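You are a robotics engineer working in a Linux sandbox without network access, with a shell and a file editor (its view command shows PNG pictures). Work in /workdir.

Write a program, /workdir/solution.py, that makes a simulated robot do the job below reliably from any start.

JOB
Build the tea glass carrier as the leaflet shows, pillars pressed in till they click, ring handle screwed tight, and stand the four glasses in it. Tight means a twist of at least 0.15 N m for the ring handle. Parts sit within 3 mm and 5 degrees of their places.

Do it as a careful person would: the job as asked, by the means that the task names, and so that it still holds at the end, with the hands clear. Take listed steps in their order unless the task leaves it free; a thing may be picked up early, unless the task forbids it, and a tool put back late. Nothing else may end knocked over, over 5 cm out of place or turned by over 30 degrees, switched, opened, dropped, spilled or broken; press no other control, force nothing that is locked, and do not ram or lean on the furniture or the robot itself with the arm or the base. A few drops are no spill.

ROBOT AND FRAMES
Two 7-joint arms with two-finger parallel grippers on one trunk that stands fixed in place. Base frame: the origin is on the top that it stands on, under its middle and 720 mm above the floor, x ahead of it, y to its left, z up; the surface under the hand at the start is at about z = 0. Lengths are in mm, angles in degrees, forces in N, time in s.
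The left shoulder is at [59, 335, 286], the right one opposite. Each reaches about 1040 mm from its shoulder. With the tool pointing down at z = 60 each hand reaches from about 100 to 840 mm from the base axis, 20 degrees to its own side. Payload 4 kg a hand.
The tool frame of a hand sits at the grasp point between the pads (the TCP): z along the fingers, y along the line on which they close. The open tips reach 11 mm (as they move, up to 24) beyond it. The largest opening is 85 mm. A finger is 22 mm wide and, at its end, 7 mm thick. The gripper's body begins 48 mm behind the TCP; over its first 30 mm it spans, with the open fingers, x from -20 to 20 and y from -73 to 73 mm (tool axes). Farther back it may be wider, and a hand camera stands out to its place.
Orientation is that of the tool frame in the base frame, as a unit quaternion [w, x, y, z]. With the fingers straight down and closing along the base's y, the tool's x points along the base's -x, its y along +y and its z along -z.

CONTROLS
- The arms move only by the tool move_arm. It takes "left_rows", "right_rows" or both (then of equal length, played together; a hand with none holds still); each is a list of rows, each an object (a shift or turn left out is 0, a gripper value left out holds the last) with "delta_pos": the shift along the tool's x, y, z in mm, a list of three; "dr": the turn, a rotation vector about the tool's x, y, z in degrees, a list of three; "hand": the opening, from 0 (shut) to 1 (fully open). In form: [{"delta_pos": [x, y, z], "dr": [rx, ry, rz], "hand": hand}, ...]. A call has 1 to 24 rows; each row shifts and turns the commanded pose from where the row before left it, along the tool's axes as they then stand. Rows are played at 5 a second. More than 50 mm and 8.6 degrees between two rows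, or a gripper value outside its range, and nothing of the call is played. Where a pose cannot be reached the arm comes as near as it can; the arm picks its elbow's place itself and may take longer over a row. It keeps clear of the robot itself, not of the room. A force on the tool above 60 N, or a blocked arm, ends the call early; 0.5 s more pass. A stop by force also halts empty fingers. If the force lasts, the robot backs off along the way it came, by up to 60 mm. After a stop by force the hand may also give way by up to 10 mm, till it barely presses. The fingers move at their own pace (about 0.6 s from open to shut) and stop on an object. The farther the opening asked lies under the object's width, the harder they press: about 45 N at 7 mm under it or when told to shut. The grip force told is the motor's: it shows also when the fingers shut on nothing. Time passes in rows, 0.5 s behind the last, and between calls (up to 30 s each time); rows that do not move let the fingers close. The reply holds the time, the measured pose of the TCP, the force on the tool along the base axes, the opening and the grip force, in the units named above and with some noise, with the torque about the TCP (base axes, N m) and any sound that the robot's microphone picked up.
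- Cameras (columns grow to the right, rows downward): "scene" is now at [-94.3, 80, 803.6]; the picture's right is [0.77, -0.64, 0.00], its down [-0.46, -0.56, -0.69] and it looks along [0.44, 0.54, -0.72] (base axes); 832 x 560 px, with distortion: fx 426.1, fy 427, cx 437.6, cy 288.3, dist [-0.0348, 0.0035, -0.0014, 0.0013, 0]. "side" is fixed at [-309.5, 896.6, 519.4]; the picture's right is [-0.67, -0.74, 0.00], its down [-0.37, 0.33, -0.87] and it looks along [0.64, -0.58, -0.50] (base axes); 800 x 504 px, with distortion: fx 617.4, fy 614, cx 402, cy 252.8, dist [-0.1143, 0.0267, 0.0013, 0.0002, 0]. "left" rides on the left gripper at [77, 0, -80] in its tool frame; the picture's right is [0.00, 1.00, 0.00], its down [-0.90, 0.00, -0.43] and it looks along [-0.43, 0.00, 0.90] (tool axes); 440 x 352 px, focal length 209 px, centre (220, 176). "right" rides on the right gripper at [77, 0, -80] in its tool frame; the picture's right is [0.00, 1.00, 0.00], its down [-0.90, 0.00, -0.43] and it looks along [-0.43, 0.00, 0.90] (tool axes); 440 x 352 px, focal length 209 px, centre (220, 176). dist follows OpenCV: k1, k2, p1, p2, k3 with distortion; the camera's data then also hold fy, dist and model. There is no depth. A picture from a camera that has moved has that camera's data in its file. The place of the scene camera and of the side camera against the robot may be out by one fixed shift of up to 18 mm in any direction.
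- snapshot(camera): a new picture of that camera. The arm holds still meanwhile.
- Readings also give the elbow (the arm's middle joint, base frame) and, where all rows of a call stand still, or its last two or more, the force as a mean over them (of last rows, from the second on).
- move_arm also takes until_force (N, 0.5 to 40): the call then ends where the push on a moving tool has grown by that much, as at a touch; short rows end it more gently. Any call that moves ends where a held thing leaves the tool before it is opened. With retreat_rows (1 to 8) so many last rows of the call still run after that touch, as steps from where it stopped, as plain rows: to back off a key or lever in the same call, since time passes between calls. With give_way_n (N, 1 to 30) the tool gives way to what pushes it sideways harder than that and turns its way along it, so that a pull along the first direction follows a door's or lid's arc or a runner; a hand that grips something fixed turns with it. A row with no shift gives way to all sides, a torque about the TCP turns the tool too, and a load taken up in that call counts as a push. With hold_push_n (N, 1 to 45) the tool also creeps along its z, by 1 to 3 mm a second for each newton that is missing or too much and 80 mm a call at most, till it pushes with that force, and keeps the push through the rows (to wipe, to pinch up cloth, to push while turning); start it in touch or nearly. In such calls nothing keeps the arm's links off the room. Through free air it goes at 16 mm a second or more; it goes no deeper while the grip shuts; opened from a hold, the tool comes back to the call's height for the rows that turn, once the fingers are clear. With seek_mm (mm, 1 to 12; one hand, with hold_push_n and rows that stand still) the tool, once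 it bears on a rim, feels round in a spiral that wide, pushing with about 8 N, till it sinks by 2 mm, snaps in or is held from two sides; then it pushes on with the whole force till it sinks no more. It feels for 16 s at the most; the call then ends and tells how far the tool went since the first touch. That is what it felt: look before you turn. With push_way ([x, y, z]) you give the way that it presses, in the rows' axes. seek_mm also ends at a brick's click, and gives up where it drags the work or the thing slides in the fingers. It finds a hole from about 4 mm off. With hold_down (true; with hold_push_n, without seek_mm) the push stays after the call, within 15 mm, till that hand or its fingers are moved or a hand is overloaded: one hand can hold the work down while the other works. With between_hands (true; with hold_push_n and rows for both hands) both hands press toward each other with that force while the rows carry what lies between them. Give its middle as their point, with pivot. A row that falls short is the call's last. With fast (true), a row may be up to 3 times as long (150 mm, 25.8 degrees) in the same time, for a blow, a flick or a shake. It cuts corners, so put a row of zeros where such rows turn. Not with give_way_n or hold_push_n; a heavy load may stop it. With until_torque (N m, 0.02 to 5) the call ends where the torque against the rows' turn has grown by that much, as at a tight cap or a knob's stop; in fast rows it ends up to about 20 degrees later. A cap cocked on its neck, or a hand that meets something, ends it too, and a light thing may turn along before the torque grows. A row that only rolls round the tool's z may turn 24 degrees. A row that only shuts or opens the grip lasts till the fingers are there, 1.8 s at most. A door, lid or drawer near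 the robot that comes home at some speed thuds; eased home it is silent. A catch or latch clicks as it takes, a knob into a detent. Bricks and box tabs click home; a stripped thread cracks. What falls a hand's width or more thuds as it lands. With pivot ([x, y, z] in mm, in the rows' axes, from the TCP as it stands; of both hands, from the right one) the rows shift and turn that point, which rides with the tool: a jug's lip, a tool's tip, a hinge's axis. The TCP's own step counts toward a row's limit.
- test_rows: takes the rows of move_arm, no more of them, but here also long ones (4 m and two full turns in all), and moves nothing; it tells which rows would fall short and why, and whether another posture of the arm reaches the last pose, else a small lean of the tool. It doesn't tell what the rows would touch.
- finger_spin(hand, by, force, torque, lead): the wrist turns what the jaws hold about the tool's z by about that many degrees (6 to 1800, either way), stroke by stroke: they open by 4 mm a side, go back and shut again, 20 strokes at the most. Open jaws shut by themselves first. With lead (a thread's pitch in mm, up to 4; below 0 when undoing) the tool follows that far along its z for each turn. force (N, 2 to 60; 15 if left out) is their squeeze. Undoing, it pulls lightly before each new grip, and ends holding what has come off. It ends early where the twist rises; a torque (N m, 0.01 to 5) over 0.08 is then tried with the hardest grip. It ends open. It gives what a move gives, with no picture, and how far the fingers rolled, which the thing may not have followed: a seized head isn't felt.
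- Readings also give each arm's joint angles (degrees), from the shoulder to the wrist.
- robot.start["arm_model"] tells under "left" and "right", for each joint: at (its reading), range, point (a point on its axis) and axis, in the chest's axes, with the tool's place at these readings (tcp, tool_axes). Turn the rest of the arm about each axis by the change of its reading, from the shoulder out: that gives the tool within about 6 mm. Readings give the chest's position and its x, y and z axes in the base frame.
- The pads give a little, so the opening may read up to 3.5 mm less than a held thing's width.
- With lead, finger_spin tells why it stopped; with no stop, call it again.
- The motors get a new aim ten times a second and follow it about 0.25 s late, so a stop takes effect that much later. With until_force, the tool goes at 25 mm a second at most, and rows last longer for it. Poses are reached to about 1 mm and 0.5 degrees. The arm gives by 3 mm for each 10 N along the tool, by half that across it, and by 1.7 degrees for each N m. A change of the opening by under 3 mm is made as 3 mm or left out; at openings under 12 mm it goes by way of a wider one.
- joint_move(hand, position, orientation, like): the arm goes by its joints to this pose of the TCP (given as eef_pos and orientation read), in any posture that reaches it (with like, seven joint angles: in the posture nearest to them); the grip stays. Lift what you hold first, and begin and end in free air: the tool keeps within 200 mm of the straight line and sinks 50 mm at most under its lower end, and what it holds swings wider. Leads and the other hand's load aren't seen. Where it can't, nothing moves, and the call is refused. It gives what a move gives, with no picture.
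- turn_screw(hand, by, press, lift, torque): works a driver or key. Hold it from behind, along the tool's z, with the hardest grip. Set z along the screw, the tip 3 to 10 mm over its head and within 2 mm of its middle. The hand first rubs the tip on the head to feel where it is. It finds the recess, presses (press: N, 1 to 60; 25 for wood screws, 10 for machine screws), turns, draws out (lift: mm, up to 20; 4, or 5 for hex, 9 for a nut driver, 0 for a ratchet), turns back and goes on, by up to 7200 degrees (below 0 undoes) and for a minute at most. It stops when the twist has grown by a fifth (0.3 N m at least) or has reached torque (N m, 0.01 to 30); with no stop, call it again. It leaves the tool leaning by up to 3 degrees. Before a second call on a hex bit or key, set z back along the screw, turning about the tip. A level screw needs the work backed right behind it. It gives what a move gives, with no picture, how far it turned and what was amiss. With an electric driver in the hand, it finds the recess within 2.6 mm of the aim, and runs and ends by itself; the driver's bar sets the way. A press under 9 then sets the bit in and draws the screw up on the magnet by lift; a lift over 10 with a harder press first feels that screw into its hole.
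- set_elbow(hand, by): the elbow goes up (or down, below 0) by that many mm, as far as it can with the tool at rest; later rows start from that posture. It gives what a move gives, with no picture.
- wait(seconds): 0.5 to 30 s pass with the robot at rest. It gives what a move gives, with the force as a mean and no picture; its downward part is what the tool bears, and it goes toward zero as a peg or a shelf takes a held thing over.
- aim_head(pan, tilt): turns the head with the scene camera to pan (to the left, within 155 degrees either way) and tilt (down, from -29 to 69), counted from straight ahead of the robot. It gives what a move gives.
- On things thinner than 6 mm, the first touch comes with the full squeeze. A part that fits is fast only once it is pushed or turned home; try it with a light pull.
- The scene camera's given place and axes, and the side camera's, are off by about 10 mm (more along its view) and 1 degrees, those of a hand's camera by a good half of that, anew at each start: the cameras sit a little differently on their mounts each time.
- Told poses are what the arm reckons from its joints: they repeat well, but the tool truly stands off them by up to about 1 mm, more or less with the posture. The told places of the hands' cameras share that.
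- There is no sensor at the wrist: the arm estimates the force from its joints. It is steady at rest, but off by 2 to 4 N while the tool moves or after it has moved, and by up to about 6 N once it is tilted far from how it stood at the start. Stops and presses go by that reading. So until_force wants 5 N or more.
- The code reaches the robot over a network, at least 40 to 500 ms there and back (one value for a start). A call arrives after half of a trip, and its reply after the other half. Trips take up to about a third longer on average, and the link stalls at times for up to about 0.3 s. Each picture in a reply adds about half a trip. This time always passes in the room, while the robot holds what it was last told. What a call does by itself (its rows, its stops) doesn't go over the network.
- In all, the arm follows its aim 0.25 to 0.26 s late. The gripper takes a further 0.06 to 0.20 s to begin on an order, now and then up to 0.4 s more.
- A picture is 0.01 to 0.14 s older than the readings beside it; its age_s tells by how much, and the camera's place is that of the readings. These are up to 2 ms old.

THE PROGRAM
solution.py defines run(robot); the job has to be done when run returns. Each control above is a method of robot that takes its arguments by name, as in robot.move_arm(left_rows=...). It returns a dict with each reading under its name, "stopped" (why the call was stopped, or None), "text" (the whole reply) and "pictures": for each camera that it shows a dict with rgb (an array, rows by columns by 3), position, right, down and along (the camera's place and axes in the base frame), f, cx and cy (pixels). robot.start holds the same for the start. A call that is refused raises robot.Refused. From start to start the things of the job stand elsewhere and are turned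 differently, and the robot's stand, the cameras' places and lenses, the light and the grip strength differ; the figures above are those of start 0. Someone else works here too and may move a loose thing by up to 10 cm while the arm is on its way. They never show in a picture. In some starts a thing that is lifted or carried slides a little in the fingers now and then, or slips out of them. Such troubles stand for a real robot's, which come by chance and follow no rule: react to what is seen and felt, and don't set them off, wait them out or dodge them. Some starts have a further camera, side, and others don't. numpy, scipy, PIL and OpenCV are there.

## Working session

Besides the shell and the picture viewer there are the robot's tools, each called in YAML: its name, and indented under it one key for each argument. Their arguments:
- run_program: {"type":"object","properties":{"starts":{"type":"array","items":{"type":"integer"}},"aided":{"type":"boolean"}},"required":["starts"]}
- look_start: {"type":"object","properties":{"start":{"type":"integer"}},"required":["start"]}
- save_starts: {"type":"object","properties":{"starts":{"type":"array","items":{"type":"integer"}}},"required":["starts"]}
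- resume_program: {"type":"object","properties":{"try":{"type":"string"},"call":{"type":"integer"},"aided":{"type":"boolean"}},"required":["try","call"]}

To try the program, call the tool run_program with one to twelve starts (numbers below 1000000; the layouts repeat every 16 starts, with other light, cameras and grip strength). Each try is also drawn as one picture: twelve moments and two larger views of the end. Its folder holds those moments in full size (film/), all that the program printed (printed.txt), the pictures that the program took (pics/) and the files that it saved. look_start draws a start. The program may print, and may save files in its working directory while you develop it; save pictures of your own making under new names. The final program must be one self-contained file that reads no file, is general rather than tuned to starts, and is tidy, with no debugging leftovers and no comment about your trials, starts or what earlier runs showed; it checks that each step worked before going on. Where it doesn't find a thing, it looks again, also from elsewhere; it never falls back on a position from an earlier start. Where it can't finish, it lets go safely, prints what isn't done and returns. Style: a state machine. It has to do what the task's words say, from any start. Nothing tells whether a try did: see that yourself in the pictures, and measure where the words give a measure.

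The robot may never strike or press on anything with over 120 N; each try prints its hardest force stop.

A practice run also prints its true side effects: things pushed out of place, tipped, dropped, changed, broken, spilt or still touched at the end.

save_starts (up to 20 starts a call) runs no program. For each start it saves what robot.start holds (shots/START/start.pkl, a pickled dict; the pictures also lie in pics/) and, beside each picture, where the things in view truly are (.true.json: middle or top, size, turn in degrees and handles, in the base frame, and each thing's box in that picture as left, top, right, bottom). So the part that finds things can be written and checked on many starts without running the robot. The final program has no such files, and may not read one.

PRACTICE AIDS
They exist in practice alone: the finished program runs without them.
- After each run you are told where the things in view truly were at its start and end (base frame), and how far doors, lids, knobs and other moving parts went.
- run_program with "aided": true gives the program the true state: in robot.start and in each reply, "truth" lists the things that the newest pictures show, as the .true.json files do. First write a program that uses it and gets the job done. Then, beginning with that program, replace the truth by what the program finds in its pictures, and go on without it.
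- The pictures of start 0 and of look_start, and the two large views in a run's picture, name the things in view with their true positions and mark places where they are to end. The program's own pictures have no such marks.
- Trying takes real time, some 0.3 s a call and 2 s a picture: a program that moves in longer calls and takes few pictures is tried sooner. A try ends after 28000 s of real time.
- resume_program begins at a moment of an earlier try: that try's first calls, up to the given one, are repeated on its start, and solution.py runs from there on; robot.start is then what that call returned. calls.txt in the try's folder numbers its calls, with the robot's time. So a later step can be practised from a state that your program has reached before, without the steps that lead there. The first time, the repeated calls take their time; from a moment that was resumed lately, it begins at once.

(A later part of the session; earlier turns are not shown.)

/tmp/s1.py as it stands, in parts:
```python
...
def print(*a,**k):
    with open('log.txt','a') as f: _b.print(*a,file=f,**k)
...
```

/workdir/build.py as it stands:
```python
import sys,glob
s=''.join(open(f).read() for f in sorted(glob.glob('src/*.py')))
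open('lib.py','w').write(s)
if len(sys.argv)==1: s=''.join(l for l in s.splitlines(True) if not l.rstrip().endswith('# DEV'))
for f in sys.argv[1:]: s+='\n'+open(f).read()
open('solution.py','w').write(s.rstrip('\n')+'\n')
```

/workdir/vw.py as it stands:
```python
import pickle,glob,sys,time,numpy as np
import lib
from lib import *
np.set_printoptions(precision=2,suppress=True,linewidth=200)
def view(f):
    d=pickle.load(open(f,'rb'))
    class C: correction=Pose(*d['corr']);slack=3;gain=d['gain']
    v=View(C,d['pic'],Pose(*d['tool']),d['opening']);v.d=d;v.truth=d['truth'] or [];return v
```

View /workdir/runs/044_start7009/film.png

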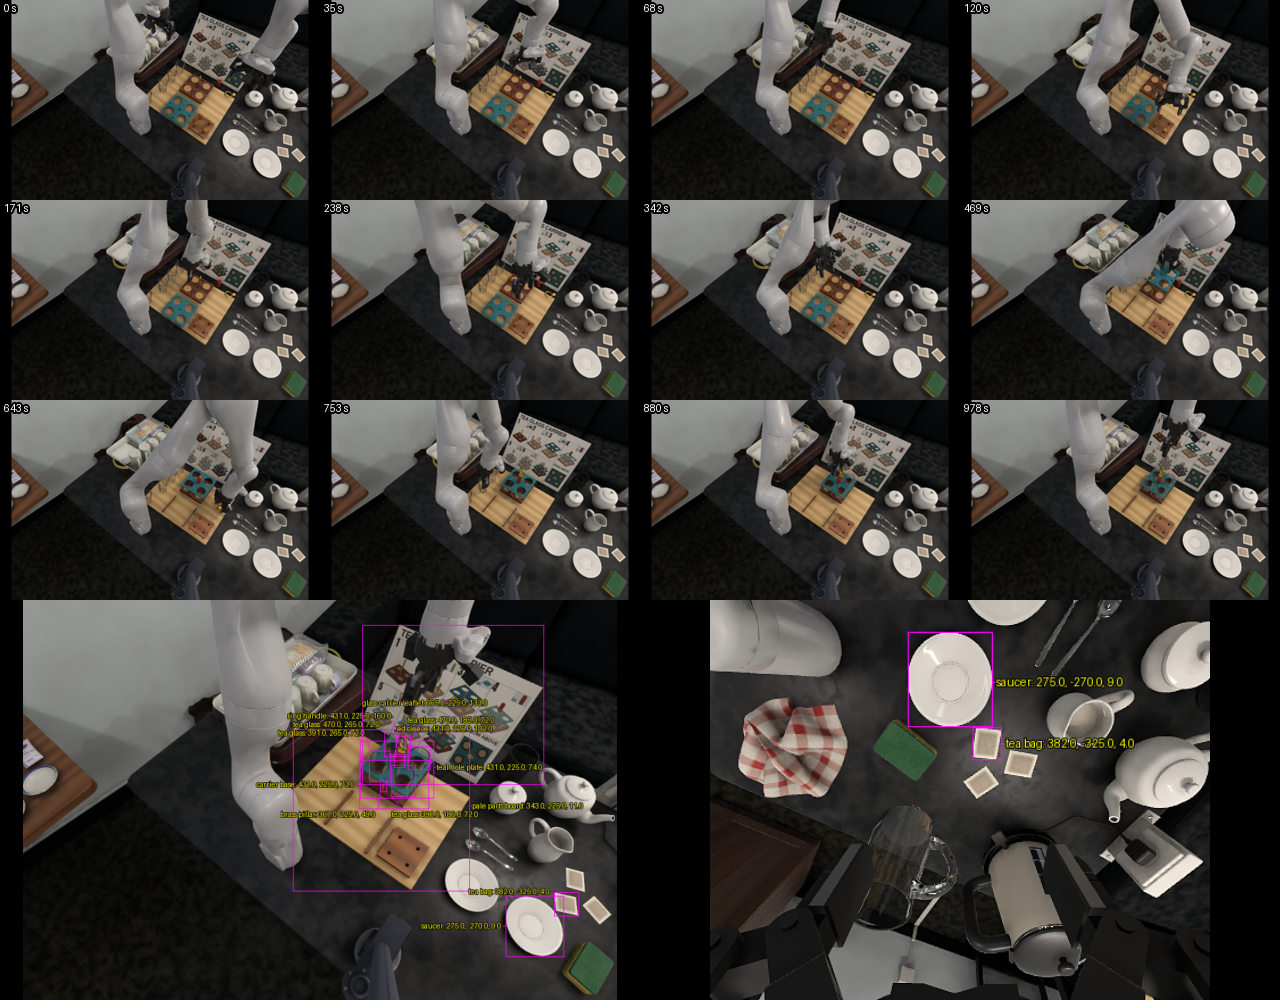

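```bash
cd /workdir; ls runs/044_start7009 | head; ls runs/044_start7009/pics | wc -l; grep -n -i "torque\|hold_push" runs/044_start7009/calls.txt | cut -c1-260 | head -40
```

```text
calls.txt
film
film.png
pics
printed.txt
solution.py
268
```

```bash
cd /workdir && head -5 runs/044_start7009/calls.txt | cut -c1-300; awk '{print $0}' runs/044_start7009/calls.txt | sed -n 440,560p | cut -c1-200; ls runs/044_start7009/film
```

```text
1 1.1 s move_arm
2 4.2 s move_arm
3 5.4 s move_arm
4 8.9 s move_arm
5 12.3 s move_arm
440 607.1 s move_arm
441 609.9 s move_arm
442 612.6 s move_arm
443 615.4 s move_arm
444 615.6 s snapshot
445 617.0 s move_arm
446 619.2 s move_arm
447 620.4 s move_arm
448 621.8 s move_arm
449 623.3 s move_arm
450 623.6 s test_rows
451 624.8 s move_arm
452 627.7 s move_arm
453 628.0 s snapshot
454 628.4 s test_rows
455 631.4 s move_arm
456 631.6 s snapshot
457 633.6 s move_arm
458 633.8 s snapshot
459 635.1 s move_arm
460 636.3 s move_arm
461 637.4 s move_arm
462 640.6 s move_arm
463 641.8 s move_arm
464 642.9 s move_arm
465 644.3 s move_arm
466 645.8 s move_arm
467 646.1 s test_rows
468 648.3 s move_arm
469 651.4 s move_arm
470 654.4 s move_arm
471 654.7 s snapshot
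472 656.6 s move_arm
473 656.9 s snapshot
474 658.2 s move_arm
475 659.4 s move_arm
476 660.5 s move_arm
477 661.7 s move_arm
478 663.2 s move_arm
479 670.1 s move_arm
480 671.9 s move_arm
481 673.6 s move_arm
482 675.0 s move_arm
483 678.2 s move_arm
484 681.2 s set_elbow
485 681.5 s snapshot
486 682.8 s move_arm
487 683.9 s move_arm
488 685.1 s move_arm
489 686.7 s move_arm
490 693.0 s move_arm
491 695.0 s move_arm
492 696.2 s move_arm
493 699.5 s move_arm
494 702.1 s set_elbow
495 702.4 s snapshot
496 703.7 s move_arm
497 705.2 s move_arm
498 711.3 s move_arm
499 713.1 s move_arm
500 715.0 s move_arm
501 716.4 s move_arm
502 718.0 s move_arm
503 718.3 s test_rows
504 719.7 s move_arm
505 721.0 s move_arm
506 721.3 s snapshot
507 721.7 s test_rows
508 723.4 s move_arm
509 723.7 s snapshot
510 724.1 s test_rows
511 726.6 s move_arm
512 726.9 s snapshot
513 727.3 s test_rows
514 730.1 s move_arm
515 730.4 s snapshot
516 732.2 s test_rows
517 732.5 s test_rows
518 733.7 s move_arm
519 736.4 s move_arm
520 736.7 s snapshot
521 738.5 s test_rows
522 739.7 s move_arm
523 742.3 s move_arm
524 742.6 s snapshot
525 744.5 s move_arm
526 744.7 s snapshot
527 746.0 s move_arm
528 747.2 s move_arm
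529 748.4 s move_arm
530 750.3 s move_arm
531 751.5 s move_arm
532 753.4 s move_arm
533 754.9 s move_arm
534 755.3 s test_rows
535 757.7 s move_arm
536 760.1 s move_arm
537 762.2 s move_arm
538 762.5 s snapshot
539 764.0 s move_arm
540 764.3 s snapshot
541 765.6 s move_arm
542 766.8 s move_arm
543 767.9 s move_arm
544 769.1 s move_arm
545 772.6 s move_arm
546 773.8 s move_arm
547 775.0 s move_arm
548 776.1 s move_arm
549 777.3 s move_arm
550 779.1 s move_arm
551 780.5 s move_arm
552 782.0 s move_arm
553 782.3 s test_rows
554 783.5 s move_arm
555 785.2 s move_arm
556 785.5 s snapshot
557 787.4 s test_rows
558 787.6 s test_rows
559 789.8 s move_arm
560 790.1 s snapshot
00_0s.png
01_35s.png
02_68s.png
03_120s.png
04_171s.png
05_238s.png
06_342s.png
07_469s.png
08_643s.png
09_753s.png
10_880s.png
11_978s.png
```

```bash
cd /workdir && cat mkresume.py; cat t_resume.py; cat devlib.py; cat o36.py
```

```text
import sys,subprocess
run,n=sys.argv[1],int(sys.argv[2])
txt=open(f'runs/{run}/state{n:02d}.txt').read();t=eval(txt)['t']
call=[l.split()[0] for l in open(f'runs/{run}/calls.txt') if abs(float(l.split()[1])-t)<0.06][0]
open('t_resume.py','w').write('_S='+txt+'''
def run(robot):
    robot.start.setdefault('arm_model',_S['model'])
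    job=Job(robot);SH={s.name:s for s in STEPS}
    job.camera.correction=Pose(*_S['corr']);job.camera.gain=np.array(_S['gain'],np.float32);job.camera.slack=3
    sc=job.scene=Scene(Pose(*_S['board']),_S['leaflet'],Pose(*_S['base']))
    sc.loose=[Thing(SH[n],Pose(*p)) for n,p in _S['loose']];sc.mounted=[Thing(SH[n],Pose(*p)) for n,p in _S['mounted']]
    job.hand=Hand(job.arm,job.camera,sc)
    job.make_room=job.choose;job.run()
''')
subprocess.run(['python3','build.py','devlib.py','t_resume.py']+sys.argv[3:]);print('call',call)
_S={'t': 482.9, 'corr': ([4.532035897825422, -5.16909864383027, -3.197475133349985], [[0.9999997231120069, 0.0006683784858719875, -0.0003271790170938926], [-0.0006692601051129278, 0.999996125754135, -0.0027019562602124954], [0.00032537182008786364, 0.0027021744799366177, 0.9999962961862703]]), 'gain': [1.049228310585022, 1.100621223449707, 1.0768083333969116], 'board': ([342.3823822642549, 425.54633303147585, 9.000886032671428], [[0.9999993886310434, 0.0011029768850218727, 7.860998956145176e-05], [-0.0011029743501655479, 0.999999391202541, -3.22820431802824e-05], [-7.864554805131889e-05, 3.2195318641890555e-05, 0.9999999963891696]]), 'leaflet': 225.0, 'base': ([429.2595923539232, 425.5551729836051, 28.993333784950096], [[0.9998724053669368, 0.015973664981926847, 0.00012252660971667865], [-0.01597362348445953, 0.999872358253414, -0.0003324959085289958], [-0.0001278221484573726, 0.00033049628990571147, 0.9999999372168438]]), 'loose': [('glass', ([384.08960216033057, 579.8876792787563, 51.50048150760707], [[0.9999998968741866, -0.00045412903175593485, 4.294039336458058e-06], [0.0004541292154430274, 0.9999998959642559, -4.287345434975445e-05], [-4.2745688094045475e-06, 4.2875399977110344e-05, 0.9999999990717141]])), ('glass', ([309.0048977189378, 604.7564642173562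, 51.50636656529094], [[0.9999999472553052, -0.00032477436462004987, -3.3164905821297128e-06], [0.0003247742762990364, 0.9999999469071393, -2.6596768905379187e-05], [3.3251283547630813e-06, 2.659569039171292e-05, 0.9999999996408064]])), ('glass', ([552.1108314785532, 561.558151531799, 44.298465546826485], [[0.7442417958938308, 0.015848200482586117, 0.6677222355037978], [-0.001521923250137907, 0.9997560944248868, -0.022032598800813794], [-0.667908551370879, 0.015381358904878628, 0.7440843909153673]])), ('ring handle', ([397.2221480739912, 287.49401860402236, 17.431248392744724], [[0.15987429434233705, 0.6665255465720834, -0.7281372849781319], [0.1740126748656175, -0.745103126522879, -0.6438485224273978], [-0.9716788558956363, -0.02377028844199652, -0.23510672979039032]])), ('glass', ([109.79098903105404, 592.7721395485373, 25.36881308254198], [[-0.12648421120638215, 0.06621490107262247, -0.9897561978545233], [-0.0011282270244692674, -0.9977786218855874, -0.06660742309892546], [-0.9919679790292026, -0.007308117681101904, 0.12627794738860224]]))], 'mounted': [('pillar', ([0.0, 63.99999999999994, 19.499999999999993], [[0.5000000000000001, -0.8660254037844386, -1.1131177336528303e-18], [0.8660254037844387, 0.5000000000000001, -2.134706882674868e-20], [-5.742201024024701e-19, 9.502495022921932e-19, 0.9999999999999997]])), ('pillar', ([64.00000000000006, 0.0, 19.499999999999996], [[0.9659258262890682, -0.25881904510252074, 1.4045232838441e-17], [0.2588190451025207, 0.965925826289068, 3.247685740343279e-17], [2.194302211861793e-17, 2.773532620857349e-17, 0.9999999999999998]])), ('pillar', ([-63.99999999999994, -5.684341886080802e-14, 19.499999999999996], [[7.141225627956745e-17, -0.9999999999999999, 1.1137247556863658e-17], [1.0, 5.104837952514238e-17, 5.171130893610116e-18], [5.171130893610116e-18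, -1.1137247557000203e-17, 0.9999999999999999]])), ('pillar', ([0.0, -64.0, 19.49999999999999], [[0.8660254037844377, 0.5000000000000001, -1.448910387980427e-17], [-0.5000000000000003, 0.8660254037844383, 3.309176218315347e-17], [-2.9078194074219676e-17, 2.1433075215312668e-17, 0.9999999999999998]])), ('plate', ([0.0, 5.684341886080802e-14, 47.99999999999998], [[0.9999999999999993, 1.7711986528030728e-17, -2.6979131843932305e-17], [1.7711986528030728e-17, 0.9999999999999998, 3.471055959673073e-17], [-2.6979131843932305e-17, 3.471055959673073e-17, 0.9999999999999994]])), ('sleeve', ([0.0, 0.0, 72.9999999999998], [[0.8660254037844357, -0.4999999999999981, -1.3304617405204852e-16], [0.49999999999999933, 0.8660254037844374, 1.7830866372048e-16], [-2.6086291903309985e-17, 2.208987392689806e-16, 0.9999999999999971]]))], 'model': {'left': {'at': [-0.31, 5.67, 34.93, 94.51, -3.34, 80.7, -144.61], 'range': [[-175.0, 175.0], [-126.0, 126.0], [-175.0, 175.0], [2.0, 145.0], [-175.0, 175.0], [-117.0, 117.0], [-175.0, 175.0]], 'point': [[60.0, 330.0, -128.3], [60.0, 335.4, 0.0], [80.7, 341.9, 209.4], [105.1, 336.8, 418.4], [276.0, 451.5, 384.9], [361.1, 512.2, 368.0], [361.7, 512.2, 200.6]], 'axis': [[0.0, 0.0, -1.0], [-0.0054, 1.0, 0.0], [0.0987, 0.0005, 0.9951], [-0.5743, 0.8167, 0.0565], [0.8024, 0.5752, -0.159], [-0.5828, 0.8126, -0.001], [0.0028, 0.0007, -1.0]], 'slides': [False, False, False, False, False, False, False], 'tcp': [362.1, 512.3, 58.5], 'tool_axes': [[-1.0, -0.0044, -0.0028], [-0.0044, 1.0, 0.0007], [0.0028, 0.0007, -1.0]]}, 'right': {'at': [49.54, 23.35, 1.43, 74.58, -0.61, 82.02, 131.83], 'range': [[-175.0, 175.0], [-126.0, 126.0], [-175.0, 175.0], [2.0, 145.0], [-175.0, 175.0], [-117.0, 117.0], [-175.0, 175.0]], 'point': [[60.0, -330.0, -128.3], [64.1, -333.5, 0.0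], [123.0, -274.2, 193.2], [172.4, -206.5, 386.3], [305.4, -48.5, 357.5], [375.3, 29.8, 342.9], [375.2, 30.1, 175.4]], 'axis': [[0.0, 0.0, 1.0], [-0.7608, 0.649, 0.0], [-0.2572, -0.3015, -0.9181], [-0.7457, 0.6662, -0.0099], [-0.6609, -0.7377, 0.1378], [-0.7448, 0.6673, 0.0007], [-0.0001, -0.0012, 1.0]], 'slides': [False, False, False, False, False, False, False], 'tcp': [375.2, 30.2, 33.4], 'tool_axes': [[-1.0, 0.0006, -0.0001], [0.0006, 1.0, 0.0012], [0.0001, 0.0012, -1.0]]}}}
def run(robot):
    robot.start.setdefault('arm_model',_S['model'])
    job=Job(robot);SH={s.name:s for s in STEPS}
    job.camera.correction=Pose(*_S['corr']);job.camera.gain=np.array(_S['gain'],np.float32);job.camera.slack=3
    sc=job.scene=Scene(Pose(*_S['board']),_S['leaflet'],Pose(*_S['base']))
    sc.loose=[Thing(SH[n],Pose(*p)) for n,p in _S['loose']];sc.mounted=[Thing(SH[n],Pose(*p)) for n,p in _S['mounted']]
    job.hand=Hand(job.arm,job.camera,sc)
    sc.loose=[t for t in sc.loose if t.shape is GLASS];job.make_room=job.survey;job.run()
# ---- dev hooks
import pickle as _pk
np.set_printoptions(precision=2,suppress=True,linewidth=200)
_N=[0]; _LAST={}
import builtins as _b
def print(*a,**k):
    with open('log.txt','a') as f: _b.print(*a,file=f,**k)
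_TN={'pillar':'brass pillar','plate':'teal hole plate','sleeve':'red sleeve','ring handle':'ring handle','glass':'tea glass'}
def _look(self):
    o=self.arm.robot.snapshot(camera=self.arm.side)
    pic=o["pictures"][self.arm.side]
    v=View(self,pic,self.arm.pose,self.arm.opening)
    v.truth=o.get('truth'); v.n=_N[0]
    h=_LAST.get('hand');h=h and h.held
    _pk.dump(dict(pic=pic,tool=(v.tool.p,v.tool.R),opening=v.opening,truth=o.get('truth'),corr=(self.correction.p,self.correction.R),t=self.arm.reply['t'],gain=self.gain,joints=self.arm.read('joint angles'),held=h and (h.shape.name,h.pose.p,h.pose.R)),open('view%03d.pkl'%_N[0],'wb'))
    _N[0]+=1
    return v
Camera.look=_look
def _err(view,shape,pose):
    T=[t for t in view.truth or [] if t['name']==_TN[shape.name]]
    if not T: return ''
    t=min(T,key=lambda t:norm(t['centre']-pose.p))
    return 'v%d true-est %s tilt %s/%.1f'%(view.n,np.round(t['centre']-pose.p,1),t.get('tilt'),pose.tilt)
_rh=Hand.refit_held
def _rh2(self,view):
    _LAST['hand']=self;r=_rh(self,view);print('     ',_err(view,self.held.shape,view.tool*self.held.pose),'moved %.1f'%r);return r
Hand.refit_held=_rh2
_rf=Hand.refit
def _rf2(self,thing,views):
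    _LAST['hand']=self
    try: _rf(self,thing,views)
    finally: views and print('     ',_err(views[-1],thing.shape,thing.pose))
Hand.refit=_rf2
_pl=Arm.play
def _pl2(self,rows,**o):
    r=_pl(self,rows,**o)
    if 'heard' in r['text'] and 'snap' not in r['text']: print('HEARD',r['t'],r['text'].split('heard')[1][:80])
    return r
Arm.play=_pl2
_choose=Job.choose
def _dump(self):
    P=lambda p:(p.p.tolist(),p.R.tolist());sc=self.scene
    d=dict(t=self.arm.reply['t'],corr=P(self.camera.correction),gain=self.camera.gain.tolist(),board=P(sc.board),leaflet=sc.leaflet,base=P(sc.base),
           loose=[(t.shape.name,P(t.pose)) for t in sc.loose],mounted=[(t.shape.name,P(t.pose)) for t in sc.mounted],model=self.robot.start.get('arm_model'))
    open('state%02d%s.txt'%(len(sc.mounted),'_%d'%self.all_setbacks if self.setbacks else ''),'w').write(repr(d))
    return _choose(self)
_dump.__name__='choose';Job.choose=_dump
from vw import *
import cv2
r=sys.argv[1];F=sorted(glob.glob(r+'/view*.pkl'))
ims=[]
for i in map(int,sys.argv[2:]):
    v=view(F[i]);im=cv2.resize(np.asarray(v.d['pic']['rgb']),None,fx=2,fy=2,interpolation=cv2.INTER_CUBIC);ims.append(im)
while len(ims)%2: ims.append(ims[0]*0)
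cv2.imwrite('v/a.png',np.vstack([np.hstack(ims[i:i+2]) for i in range(0,len(ims),2)])[:,:,::-1])
```

```bash
cd /workdir && for r in runs/043*; do echo $r; grep -a -E "^twist|^proof" $r/log.txt | cut -c1-170; done
```

```text
runs/043_start6001
twist [429.1 225.3 158.7] [1.6 0.8 3.4] [-0.28  0.25 -0.09] 25.5 89 
twist [429.  224.  173.6] [-5.4  1.  23.1] [-0.55  0.47 -0.06] 6.7 90 
twist [429.3 224.6 173. ] [-1.7  0.  21.7] [-0.21  0.55  0.04] 6.7 90 
twist [428.7 224.8 172.8] [-3.3  1.2 21.7] [-0.18  0.48 -0.07] 6.7 90 
twist [428.5 224.2 171.8] [-2.4  0.  20.5] [-0.54  0.72 -0.16] 6.7 90 
twist [428.3 224.  171.2] [-0.7 -1.2 21.3] [-0.29  0.52 -0.03] 6.7 90 
twist [428.4 224.  170.6] [-1.5  0.6 24. ] [-0.41  0.45 -0.15] 6.7 90 
twist [427.8 224.  169.7] [1.7 1.8 2.4] [-0.32  0.33 -0.22] 6.7 81 stopped in row 21 (left hand): the torque grew by 
proof [427.8 224.  169.7] [-3.1  3.6 22.4] [-0.01  0.5   0.19] 7.3 87
twist [427.9 225.7 170.8] [-0.2  1.4  1.4] [-0.12 -0.01 -0.2 ] 6.7 -75 stopped in row 6 (left hand): the torque grew by t
proof [428.  225.7 170.7] [-4.6  0.1 22.4] [-0.07  0.5   0.55] 7.3 -70
runs/043_start6002
twist [429.5 224.1 163.3] [-3.   0.1  4.7] [-0.15  0.1   0.15] 26.0 89 
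twist [430.5 224.9 173.4] [-7.1  3.2 23.4] [-0.09  0.05  0.05] 6.8 90 
twist [430.5 223.9 172.7] [-7.4  2.7 22.9] [ 0.11  0.04 -0.06] 6.8 90 
twist [431.2 224.1 172.1] [-8.8  0.6 22.9] [0.   0.16 0.17] 6.8 90 
twist [431.3 223.9 171.7] [-5.5  2.2 21.5] [-0.2   0.06 -0.03] 6.8 90 
twist [431.7 223.9 170.8] [-7.3  1.3 22.4] [0.15 0.   0.16] 6.8 90 
twist [432.3 223.8 170.2] [-7.1  3.3 20.1] [0.   0.05 0.06] 6.8 89 
twist [432.7 223.3 169.6] [-8.3  0.8 22.2] [0.12 0.3  0.55] 7.2 89 
proof [432.8 223.3 169.6] [-6.6  0.7 21.8] [-0.05  0.42  0.52] 7.2 96
runs/043_start6005
twist [429.5 225.2 163.2] [-0.1  1.7  4.9] [-0.1   0.06  0.11] 25.9 88 
twist [429.8 224.6 173.1] [-3.3  0.3 21.6] [0.11 0.26 0.05] 6.7 90 
twist [430.  224.8 172.8] [-5.1  2.5 22.4] [-0.11  0.17  0.07] 6.7 90 
twist [430.1 224.6 172.1] [-4.8  0.1 22.2] [-0.01  0.28  0.05] 6.7 90 
twist [429.9 224.7 171.5] [-4.5 -0.5 20.9] [-0.11  0.32  0.12] 6.7 90 
twist [429.6 223.9 170.7] [-5.9  1.8 23.1] [-0.37  0.12  0.16] 6.7 90 
twist [429.7 224.3 170.2] [-4.5 -0.3 22.2] [-0.02  0.12  0.16] 6.7 90 
twist [429.6 224.4 169.7] [-5.7 -1.  22.3] [-0.32  0.01  0.47] 7.2 89 
proof [429.6 224.4 169.7] [-4.9 -2.1 21.3] [0.11 0.14 0.59] 7.2 96
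runs/043_start6006
twist [428.4 276.2 157.5] [-2.  -1.6  3.6] [0.23 0.09 0.16] 25.6 90 
twist [428.7 275.4 173.4] [-6.8  0.1 24.9] [ 0.22  0.1  -0.04] 6.8 89 
twist [429.1 276.1 173.2] [-4.   1.2 20.2] [0.17 0.44 0.  ] 6.8 90 
twist [429.8 275.5 172.3] [-6.2  0.  20.5] [0.56 0.14 0.14] 6.8 90 
twist [429.9 275.8 171.7] [-4.7 -1.4 20.6] [0.52 0.23 0.11] 6.8 89 
twist [430.2 274.8 171.2] [-3.9 -3.  22.7] [-0.14  0.52 -0.07] 6.8 89 
twist [430.6 275.2 170.4] [-4.9 -1.  23.2] [0.27 0.28 0.08] 6.8 90 
twist [431.7 275.7 170.6] [-5.5  2.2 21.4] [0.22 0.48 0.16] 7.2 90 
twist [431.5 275.9 170.3] [0.7 0.2 2.6] [ 0.09  0.31 -0.17] 6.8 -70 stopped in row 6 (left hand): the torque grew by t
proof [431.7 276.2 170. ] [-5.5 -2.9 18.7] [0.68 0.54 0.24] 7.2 -65
twist [431.2 274.3 170.1] [-0.1 -1.1  0.9] [ 0.22 -0.06 -0.27] 7.2 -64 stopped in row 5 (left hand): the torque grew by t
proof [431.4 274.5 169.9] [-5.1 -0.4 21.5] [0.02 0.25 0.53] 7.9 -58
runs/043_start6007
twist [429.3 224.3 161.3] [-2.5  3.   6.1] [-0.11  0.05 -0.02] 26.0 87 
twist [429.9 225.1 173.8] [-5.7  4.2 21.9] [0.15 0.09 0.19] 6.8 90 
twist [430.4 224.9 173.4] [-6.9  5.7 22.2] [-0.1  -0.13  0.03] 6.8 90 
twist [431.1 224.6 172.8] [-6.   5.1 23.2] [-0.05  0.07  0.14] 6.8 90 
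twist [432.  225.  172.2] [-6.   6.7 19.5] [-0.22 -0.11  0.1 ] 6.8 90 
twist [432.3 224.2 171.8] [-7.   5.4 22.5] [-0.29 -0.01  0.08] 6.8 90 
twist [432.5 223.3 171.1] [-8.   4.7 22.5] [-0.21 -0.08  0.07] 6.8 90 
twist [432.8 222.9 170.2] [-6.6  1.2 21.6] [0.1  0.13 0.16] 7.2 90 
twist [433.1 222.7 170.3] [-2.3  0.4  0.7] [-0.16  0.03 -0.02] 6.8 -61 stopped in row 7 (left hand): the torque grew by t
proof [433.2 222.8 170.2] [-7.8  1.8 19.6] [ 0.08 -0.04  0.81] 7.2 -54
runs/043_start6008
twist [428.  223.  160.1] [-1.8  0.   4. ] [ 0.01 -0.02  0.1 ] 25.6 88 
twist [429.5 225.  173.7] [-4.2  7.3 22.7] [0.23 0.07 0.  ] 6.7 90 
twist [429.5 223.8 173.3] [-6.6  5.  23.9] [ 0.34 -0.1   0.13] 6.7 90 
twist [430.2 223.1 172.7] [-6.4  5.8 22.4] [-0.18  0.24  0.19] 6.7 90 
twist [430.5 223.5 172. ] [-5.6  6.7 22.1] [-0.03  0.02  0.1 ] 6.7 90 
twist [430.9 223.5 171.4] [-5.5  3.8 20.4] [ 0.26 -0.09  0.07] 6.7 90 
twist [431.9 223.1 170.8] [-6.5  6.  22.8] [ 0.   -0.14  0.16] 6.7 90 
twist [432.3 222.9 170.1] [-4.7  5.8 22.2] [0.04 0.21 0.34] 7.1 89 
proof [432.5 222.8 170.1] [-5.7  5.8 22. ] [-0.27  0.1   0.43] 7.1 96
twist [431.3 221.1 170. ] [-1.  -0.6 -0.7] [ 0.24 -0.1   0.06] 6.7 -48 stopped in row 8 (left hand): the torque grew by t
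proof [431.4 221.2 169.9] [-6.4 -1.6 23.3] [0.44 0.33 0.84] 7.6 -42
runs/043_start6009
twist [428.7 225.5 157.6] [-2.8  2.5  5.4] [-0.13 -0.21 -0.05] 25.5 88 
twist [428.6 225.  174.1] [-7.   2.8 22.1] [-0.14  0.13  0.06] 6.7 90 
twist [428.8 225.7 173.2] [-5.7  3.1 20.5] [ 0.05 -0.12 -0.05] 6.7 90 
twist [428.7 225.  172.9] [-7.2  2.5 21.4] [ 0.01  0.   -0.09] 6.7 90 
twist [429.  224.7 172.3] [-7.3  1.7 23.1] [0.25 0.   0.09] 6.7 90 
twist [429.  224.5 171.5] [-6.3  0.4 20.4] [-0.11  0.06  0.03] 6.7 90 
twist [429.2 223.9 170.8] [-7.8 -0.7 21.9] [ 0.1  -0.13  0.04] 6.7 90 
twist [429.8 226.2 170.6] [-3.9  3.2 22.3] [-0.05  0.11  0.3 ] 7.3 90 
twist [429.2 225.3 171. ] [-2.6  0.4  0.4] [ 0.11 -0.33 -0.19] 6.7 -77 stopped in row 5 (left hand): the torque grew by t
proof [429.4 225.6 170.4] [-8.4  3.1 22.8] [ 0.07 -0.02  0.53] 7.3 -71
runs/043_start6012
twist [429.1 224.2 158.2] [-3.5  0.6  6.9] [-0.21  0.29 -0.28] 25.5 89 
twist [429.9 225.3 174.2] [-7.6  4.4 21.8] [ 0.11 -0.17 -0.29] 6.8 90 
twist [430.2 224.7 173.5] [-6.   2.3 22. ] [-0.05  0.13 -0.24] 6.8 90 
twist [430.8 225.7 173. ] [-7.1  6.  23.4] [ 0.03 -0.17 -0.26] 6.8 90 
twist [430.9 225.3 172. ] [-6.4  6.4 21.3] [-0.09  0.05 -0.21] 6.8 90 
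twist [431.5 225.2 171.6] [-4.5  5.5 20.7] [ 0.19 -0.02 -0.31] 6.8 90 
twist [432.  224.3 171. ] [-5.1  5.7 21.9] [-0.2  -0.04 -0.36] 6.8 90 
twist [432.7 224.6 169.9] [-6.4  4.7 22.9] [0.03 0.05 0.1 ] 7.1 89 
twist [432.  222.6 170.5] [-0.8  2.3  0.2] [-0.22 -0.13 -0.23] 6.8 -73 stopped in row 6 (left hand): the torque grew by t
proof [432.  222.7 170.4] [-6.5  0.6 21.8] [-0.14 -0.05  0.19] 7.1 -68
twist [432.1 222.4 170.3] [-0.9  1.2  0.5] [-0.5   0.22 -0.39] 6.8 -67 stopped in row 5 (left hand): the torque grew by t
proof [432.4 222.5 170.2] [-5.5 -2.1 22.2] [0.07 0.17 0.42] 7.1 -62
twist [432.1 222.  170.5] [-2.   1.5  0.5] [-0.23 -0.21 -0.15] 6.8 -64 stopped in row 5 (left hand): the torque grew by t
proof [432.4 221.9 170.4] [-7.1  1.5 21.9] [-0.43  0.27  0.7 ] 7.1 -59
runs/043_start6013
twist [378.9 174.8 161.5] [0.1 0.4 4.5] [-0.15  0.11 -0.07] 25.8 90 
twist [380.2 175.3 174.2] [-3.8  3.3 22.3] [0.05 0.2  0.03] 6.8 90 
twist [380.5 174.8 173.6] [-2.1  1.8 22.1] [ 0.34  0.45 -0.02] 6.8 90 
twist [380.8 174.9 173. ] [-3.1  3.2 22. ] [ 0.01  0.3  -0.05] 6.8 90 
twist [381.3 174.2 172.2] [-4.   5.1 21.3] [-0.38  0.17 -0.02] 6.8 90 
twist [381.6 174.1 171.6] [-7.5  4.3 23. ] [-0.1   0.17  0.12] 6.8 90 
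twist [382.5 174.3 171.3] [-3.1  2.9 19.7] [0.05 0.37 0.02] 6.8 90 
twist [383.  174.3 170.5] [-4.2  7.3 21.7] [-0.08  0.14  0.31] 7.2 89 
twist [382.9 173.9 170.3] [-0.4  1.2  1.3] [-0.01  0.07 -0.18] 6.8 -74 stopped in row 6 (left hand): the torque grew by t
proof [383.  173.9 170.2] [-6.8  0.6 24.2] [ 0.18 -0.02  0.35] 7.2 -68
twist [382.8 173.3 170.3] [-1.   0.1  1.6] [-0.05  0.05 -0.07] 6.8 -68 stopped in row 5 (left hand): the torque grew by t
proof [382.9 173.4 170.2] [-5.4  0.1 21.8] [-0.07  0.51  0.65] 7.2 -62
runs/043_start6014
twist [429.3 224.7 158.5] [-2.8 -0.5  4.2] [-0.25 -0.14 -0.05] 25.6 88 
twist [430.6 223.8 173.5] [-8.9  2.6 23. ] [-0.12 -0.15 -0.13] 6.8 90 
twist [431.  224.  172.8] [-7.4  2.3 21.7] [-0.15 -0.05  0.1 ] 6.8 90 
twist [431.6 224.3 172.2] [-7.3  1.9 20.2] [-0.29 -0.18 -0.04] 6.8 90 
twist [432.  224.2 171.8] [-7.   2.4 22.8] [-0.18  0.01  0.07] 6.8 90 
twist [432.1 223.5 171.1] [-8.5 -1.  21.1] [-0.13 -0.19  0.01] 6.8 90 
twist [432.5 223.5 170.5] [-7.9  0.4 21.4] [-0.05 -0.01 -0.03] 6.8 90 
twist [433. 224. 170.] [-8.1  2.4 23.4] [-0.16 -0.07  0.39] 7.2 89 
proof [433.1 224.  170. ] [-8.3  1.9 23.2] [-0.08 -0.14  0.31] 7.2 96
twist [433.6 224.8 170.6] [-1.9 -0.1  1.5] [-0.08  0.04 -0.14] 7.2 -81 stopped in row 5 (left hand): the torque grew by t
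proof [433.7 225.  170.2] [-5.4  0.7 23.8] [0.01 0.3  0.38] 7.2 -75
twist [432.5 224.8 170.1] [-3.2  0.8  1.9] [-0.17 -0.2   0.05] 7.2 -73 stopped in row 5 (left hand): the torque grew by t
proof [432.7 225.1 169.9] [-9.5  1.8 21.7] [-0.21 -0.21  0.59] 8.4 -68
runs/043_start6015
twist [429.  223.7 158. ] [ 0.  -0.4  6.1] [-0.23  0.1  -0.02] 25.7 88 
twist [429.  224.  173.5] [-7.1  2.3 24.1] [-0.27  0.08 -0.04] 6.6 90 
twist [429.8 224.4 173. ] [-6.5  2.6 22.6] [-0.02  0.02 -0.01] 6.6 90 
twist [429.7 224.4 172.5] [-5.6  2.3 23.2] [ 0.03  0.25 -0.12] 6.6 89 
twist [429.9 224.3 171.8] [-6.4 -1.8 21.9] [ 0.47 -0.09  0.06] 6.6 90 
twist [430.  224.  171.2] [-5.6 -0.5 22.1] [-0.04  0.14 -0.08] 6.6 90 
twist [430.1 223.9 170.6] [-8.2  0.8 23. ] [ 0.08 -0.22 -0.04] 6.6 90 
twist [430.2 224.1 169.8] [-7.2  1.3 22.3] [-0.12  0.08  0.34] 7.0 89 
proof [430.2 224.1 169.8] [-7.1  1.1 23.5] [0.01 0.04 0.4 ] 7.0 96
twist [429.9 223.5 170.1] [ 0.6 -0.1  1.5] [-0.05  0.26 -0.42] 7.0 -74 stopped in row 6 (left hand): the torque grew by t
proof [430.3 223.6 169.7] [-5.5 -3.2 21.5] [0.38 0.08 0.65] 7.4 -69
runs/043_start6016
twist [430.2 425.  157.7] [-3.5 -0.4  4.9] [-0.13  0.15 -0.07] 25.5 89 
twist [431.  424.1 174.4] [-7.7 -5.1 23.2] [-0.18  0.24 -0.02] 6.7 90 
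twist [431.2 424.7 173.8] [-8.  -1.6 23.5] [-0.18  0.28 -0.11] 6.7 90 
twist [432.1 424.9 173.2] [-6.2 -1.5 22.1] [-0.31  0.28 -0.03] 6.7 90 
twist [432.9 424.3 172.3] [-7.4 -2.7 21.8] [-0.42 -0.08 -0.01] 6.7 90 
twist [433.1 425.2 171.3] [-7.7 -2.2 22.1] [-0.09  0.26 -0.1 ] 6.7 90 
twist [434.  425.5 171.2] [-7.1 -2.6 20.8] [-0.29 -0.16 -0.07] 6.7 90 
twist [434.6 425.6 170.7] [-5.8 -3.3 21.4] [-0.43  0.09  0.06] 6.7 90 
twist [435.1 426.9 170.9] [ 0.1 -0.4  0.2] [-0.16  0.15 -0.31] 6.7 -67 stopped in row 6 (left hand): the torque grew by t
proof [435.1 427.  170.8] [-6.1 -1.8 22.7] [-0.21  0.27  0.48] 7.3 -60
```

```bash
cd /workdir && cat > solution.py <<'E'
def run(robot):
    print(robot.start['text'])
    r=robot.move_arm(left_rows=[{}]*3+[{"dr":[0,0,7]},{},{}],hold_push_n=22)
    print(r['text'])
E
```

```text
(no output)
```

resume_program:
  try: "044_start7009"
  call: 498

```text
start 7009: the program ran to its end; ended at 713 s after 1 calls; force stops 0; side effects: carrier handle is still touched; picture: runs/045_start7009/film.png
truly, at the start (base frame, mm): teal hole plate middle [249.0, 225.0, 22.0], turned -90.0 degrees; red sleeve middle [538.0, 137.0, 25.0], turned -114.0 degrees; tea glass middle [185.0, 398.0, 52.0], turned -70.0 degrees; tea glass middle [299.0, 380.0, 52.0], turned -90.0 degrees; tea glass middle [384.0, 380.0, 52.0], turned -90.0 degrees; tea glass middle [469.0, 380.0, 52.0], turned -90.0 degrees; brass pillar middle [217.0, 107.0, 41.0], turned -90.0 degrees; brass pillar middle [217.0, 52.0, 41.0], turned -90.0 degrees; brass pillar middle [272.0, 107.0, 41.0], turned -90.0 degrees; brass pillar middle [272.0, 52.0, 41.0], turned -90.0 degrees; ring handle middle [514.0, 49.0, 13.0], turned -149.0 degrees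; mug middle [383.0, 575.0, 124.0], turned -128.0 degrees; tea cup middle [473.0, 581.0, 116.0], turned -97.0 degrees; mug middle [314.0, 582.0, 124.0], turned -114.0 degrees; tea cup middle [547.0, 573.0, 116.0], turned -92.0 degrees; serving tray middle [450.0, 650.0, 100.0], turned -90.0 degrees
truly, at the end (base frame, mm): teal hole plate middle [431.0, 225.0, 74.0], turned -90.0 degrees; red sleeve middle [431.0, 225.0, 102.0], turned -114.0 degrees; tea glass middle [186.0, 398.0, 52.0], turned -70.0 degrees; tea glass middle [300.0, 380.0, 52.0], turned -90.0 degrees; tea glass middle [385.0, 380.0, 52.0], turned -90.0 degrees; tea glass middle [470.0, 380.0, 52.0], turned -90.0 degrees; brass pillar middle [495.0, 225.0, 49.0], turned -60.0 degrees; brass pillar middle [431.0, 289.0, 49.0], turned -15.0 degrees; brass pillar middle [367.0, 225.0, 49.0], turned -90.0 degrees; brass pillar middle [431.0, 161.0, 49.0], turned -37.0 degrees; ring handle middle [431.0, 225.0, 160.0], turned 67.0 degrees; carrier base middle [431.0, 225.0, 73.0], turned -90.0 degrees; pale parts board middle [343.0, 225.0, 11.0], turned -90.0 degrees; glass carrier leaflet middle [665.0, 225.0, 133.0], turned -90.0 degrees; sugar bowl lid middle [550.0, -75.0, 76.0], turned -90.0 degrees; sugar bowl middle [550.0, -75.0, 33.0], turned -90.0 degrees
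t: 711.3
left_eef_pos: [430.7, 224.4, 173.3]
left_orientation: [-0.001, -0.6, 0.8, 0.0]
left_wrist_force: [-6.2, -0.9, 21.7]
left_moment: [-0.01, 0.22, 0.36]
left_gripper_width: 6.9
left_grip_force: 26.9
left_joint angles: [13.5, 19.9, -2.8, 109.4, 1.1, 50.8, 89.5]
left_elbow: [199.9, 302.0, 681.9]
right_eef_pos: [329.3, -330.2, 360.2]
right_orientation: [0.001, 0.499, 0.866, 0.001]
right_wrist_force: [1.3, -0.4, 0.7]
right_moment: [0.11, 0.26, 0.06]
right_gripper_width: 85.2
right_grip_force: 0.0
right_joint angles: [22.6, -7.0, 19.9, 102.8, 2.3, 83.6, 117.0]
right_elbow: [17.1, -354.0, 704.0]
left joints allow a turn about the tool's z of: [150.0, -340.0]
chest position: [0.0, 0.1, 285.8]
chest axes: [[1.0, 0.0, 0.0004], [0.0, 1.0, 0.0002], [-0.0004, -0.0002, 1.0]]
head pan, tilt: [37.4, 60.0]
t: 713.3
left_eef_pos: [430.7, 224.5, 173.3]
left_orientation: [-0.001, -0.548, 0.836, 0.0]
left_wrist_force: [-6.9, -0.5, 22.4]
left_mean force: [-6.86, -0.44, 22.46]
left_moment: [0.12, 0.11, 0.42]
left_gripper_width: 6.9
left_grip_force: 27.1
left_joint angles: [12.0, 20.0, -4.7, 109.4, 1.9, 50.7, 95.9]
left_elbow: [201.1, 305.0, 682.2]
right_eef_pos: [329.3, -330.2, 360.2]
right_orientation: [0.001, 0.499, 0.866, 0.001]
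right_wrist_force: [1.3, -0.5, 0.6]
right_mean force: [1.28, -0.39, 0.62]
right_moment: [0.13, 0.27, 0.06]
right_gripper_width: 85.2
right_grip_force: 0.1
right_joint angles: [22.6, -7.0, 19.9, 102.8, 2.3, 83.6, 117.0]
right_elbow: [17.1, -354.0, 704.0]
left joints allow a turn about the tool's z of: [150.0, -350.0]
chest position: [0.0, 0.1, 285.8]
chest axes: [[1.0, 0.0, 0.0003], [0.0, 1.0, 0.0002], [-0.0003, -0.0002, 1.0]]
head pan, tilt: [37.4, 60.0]
```

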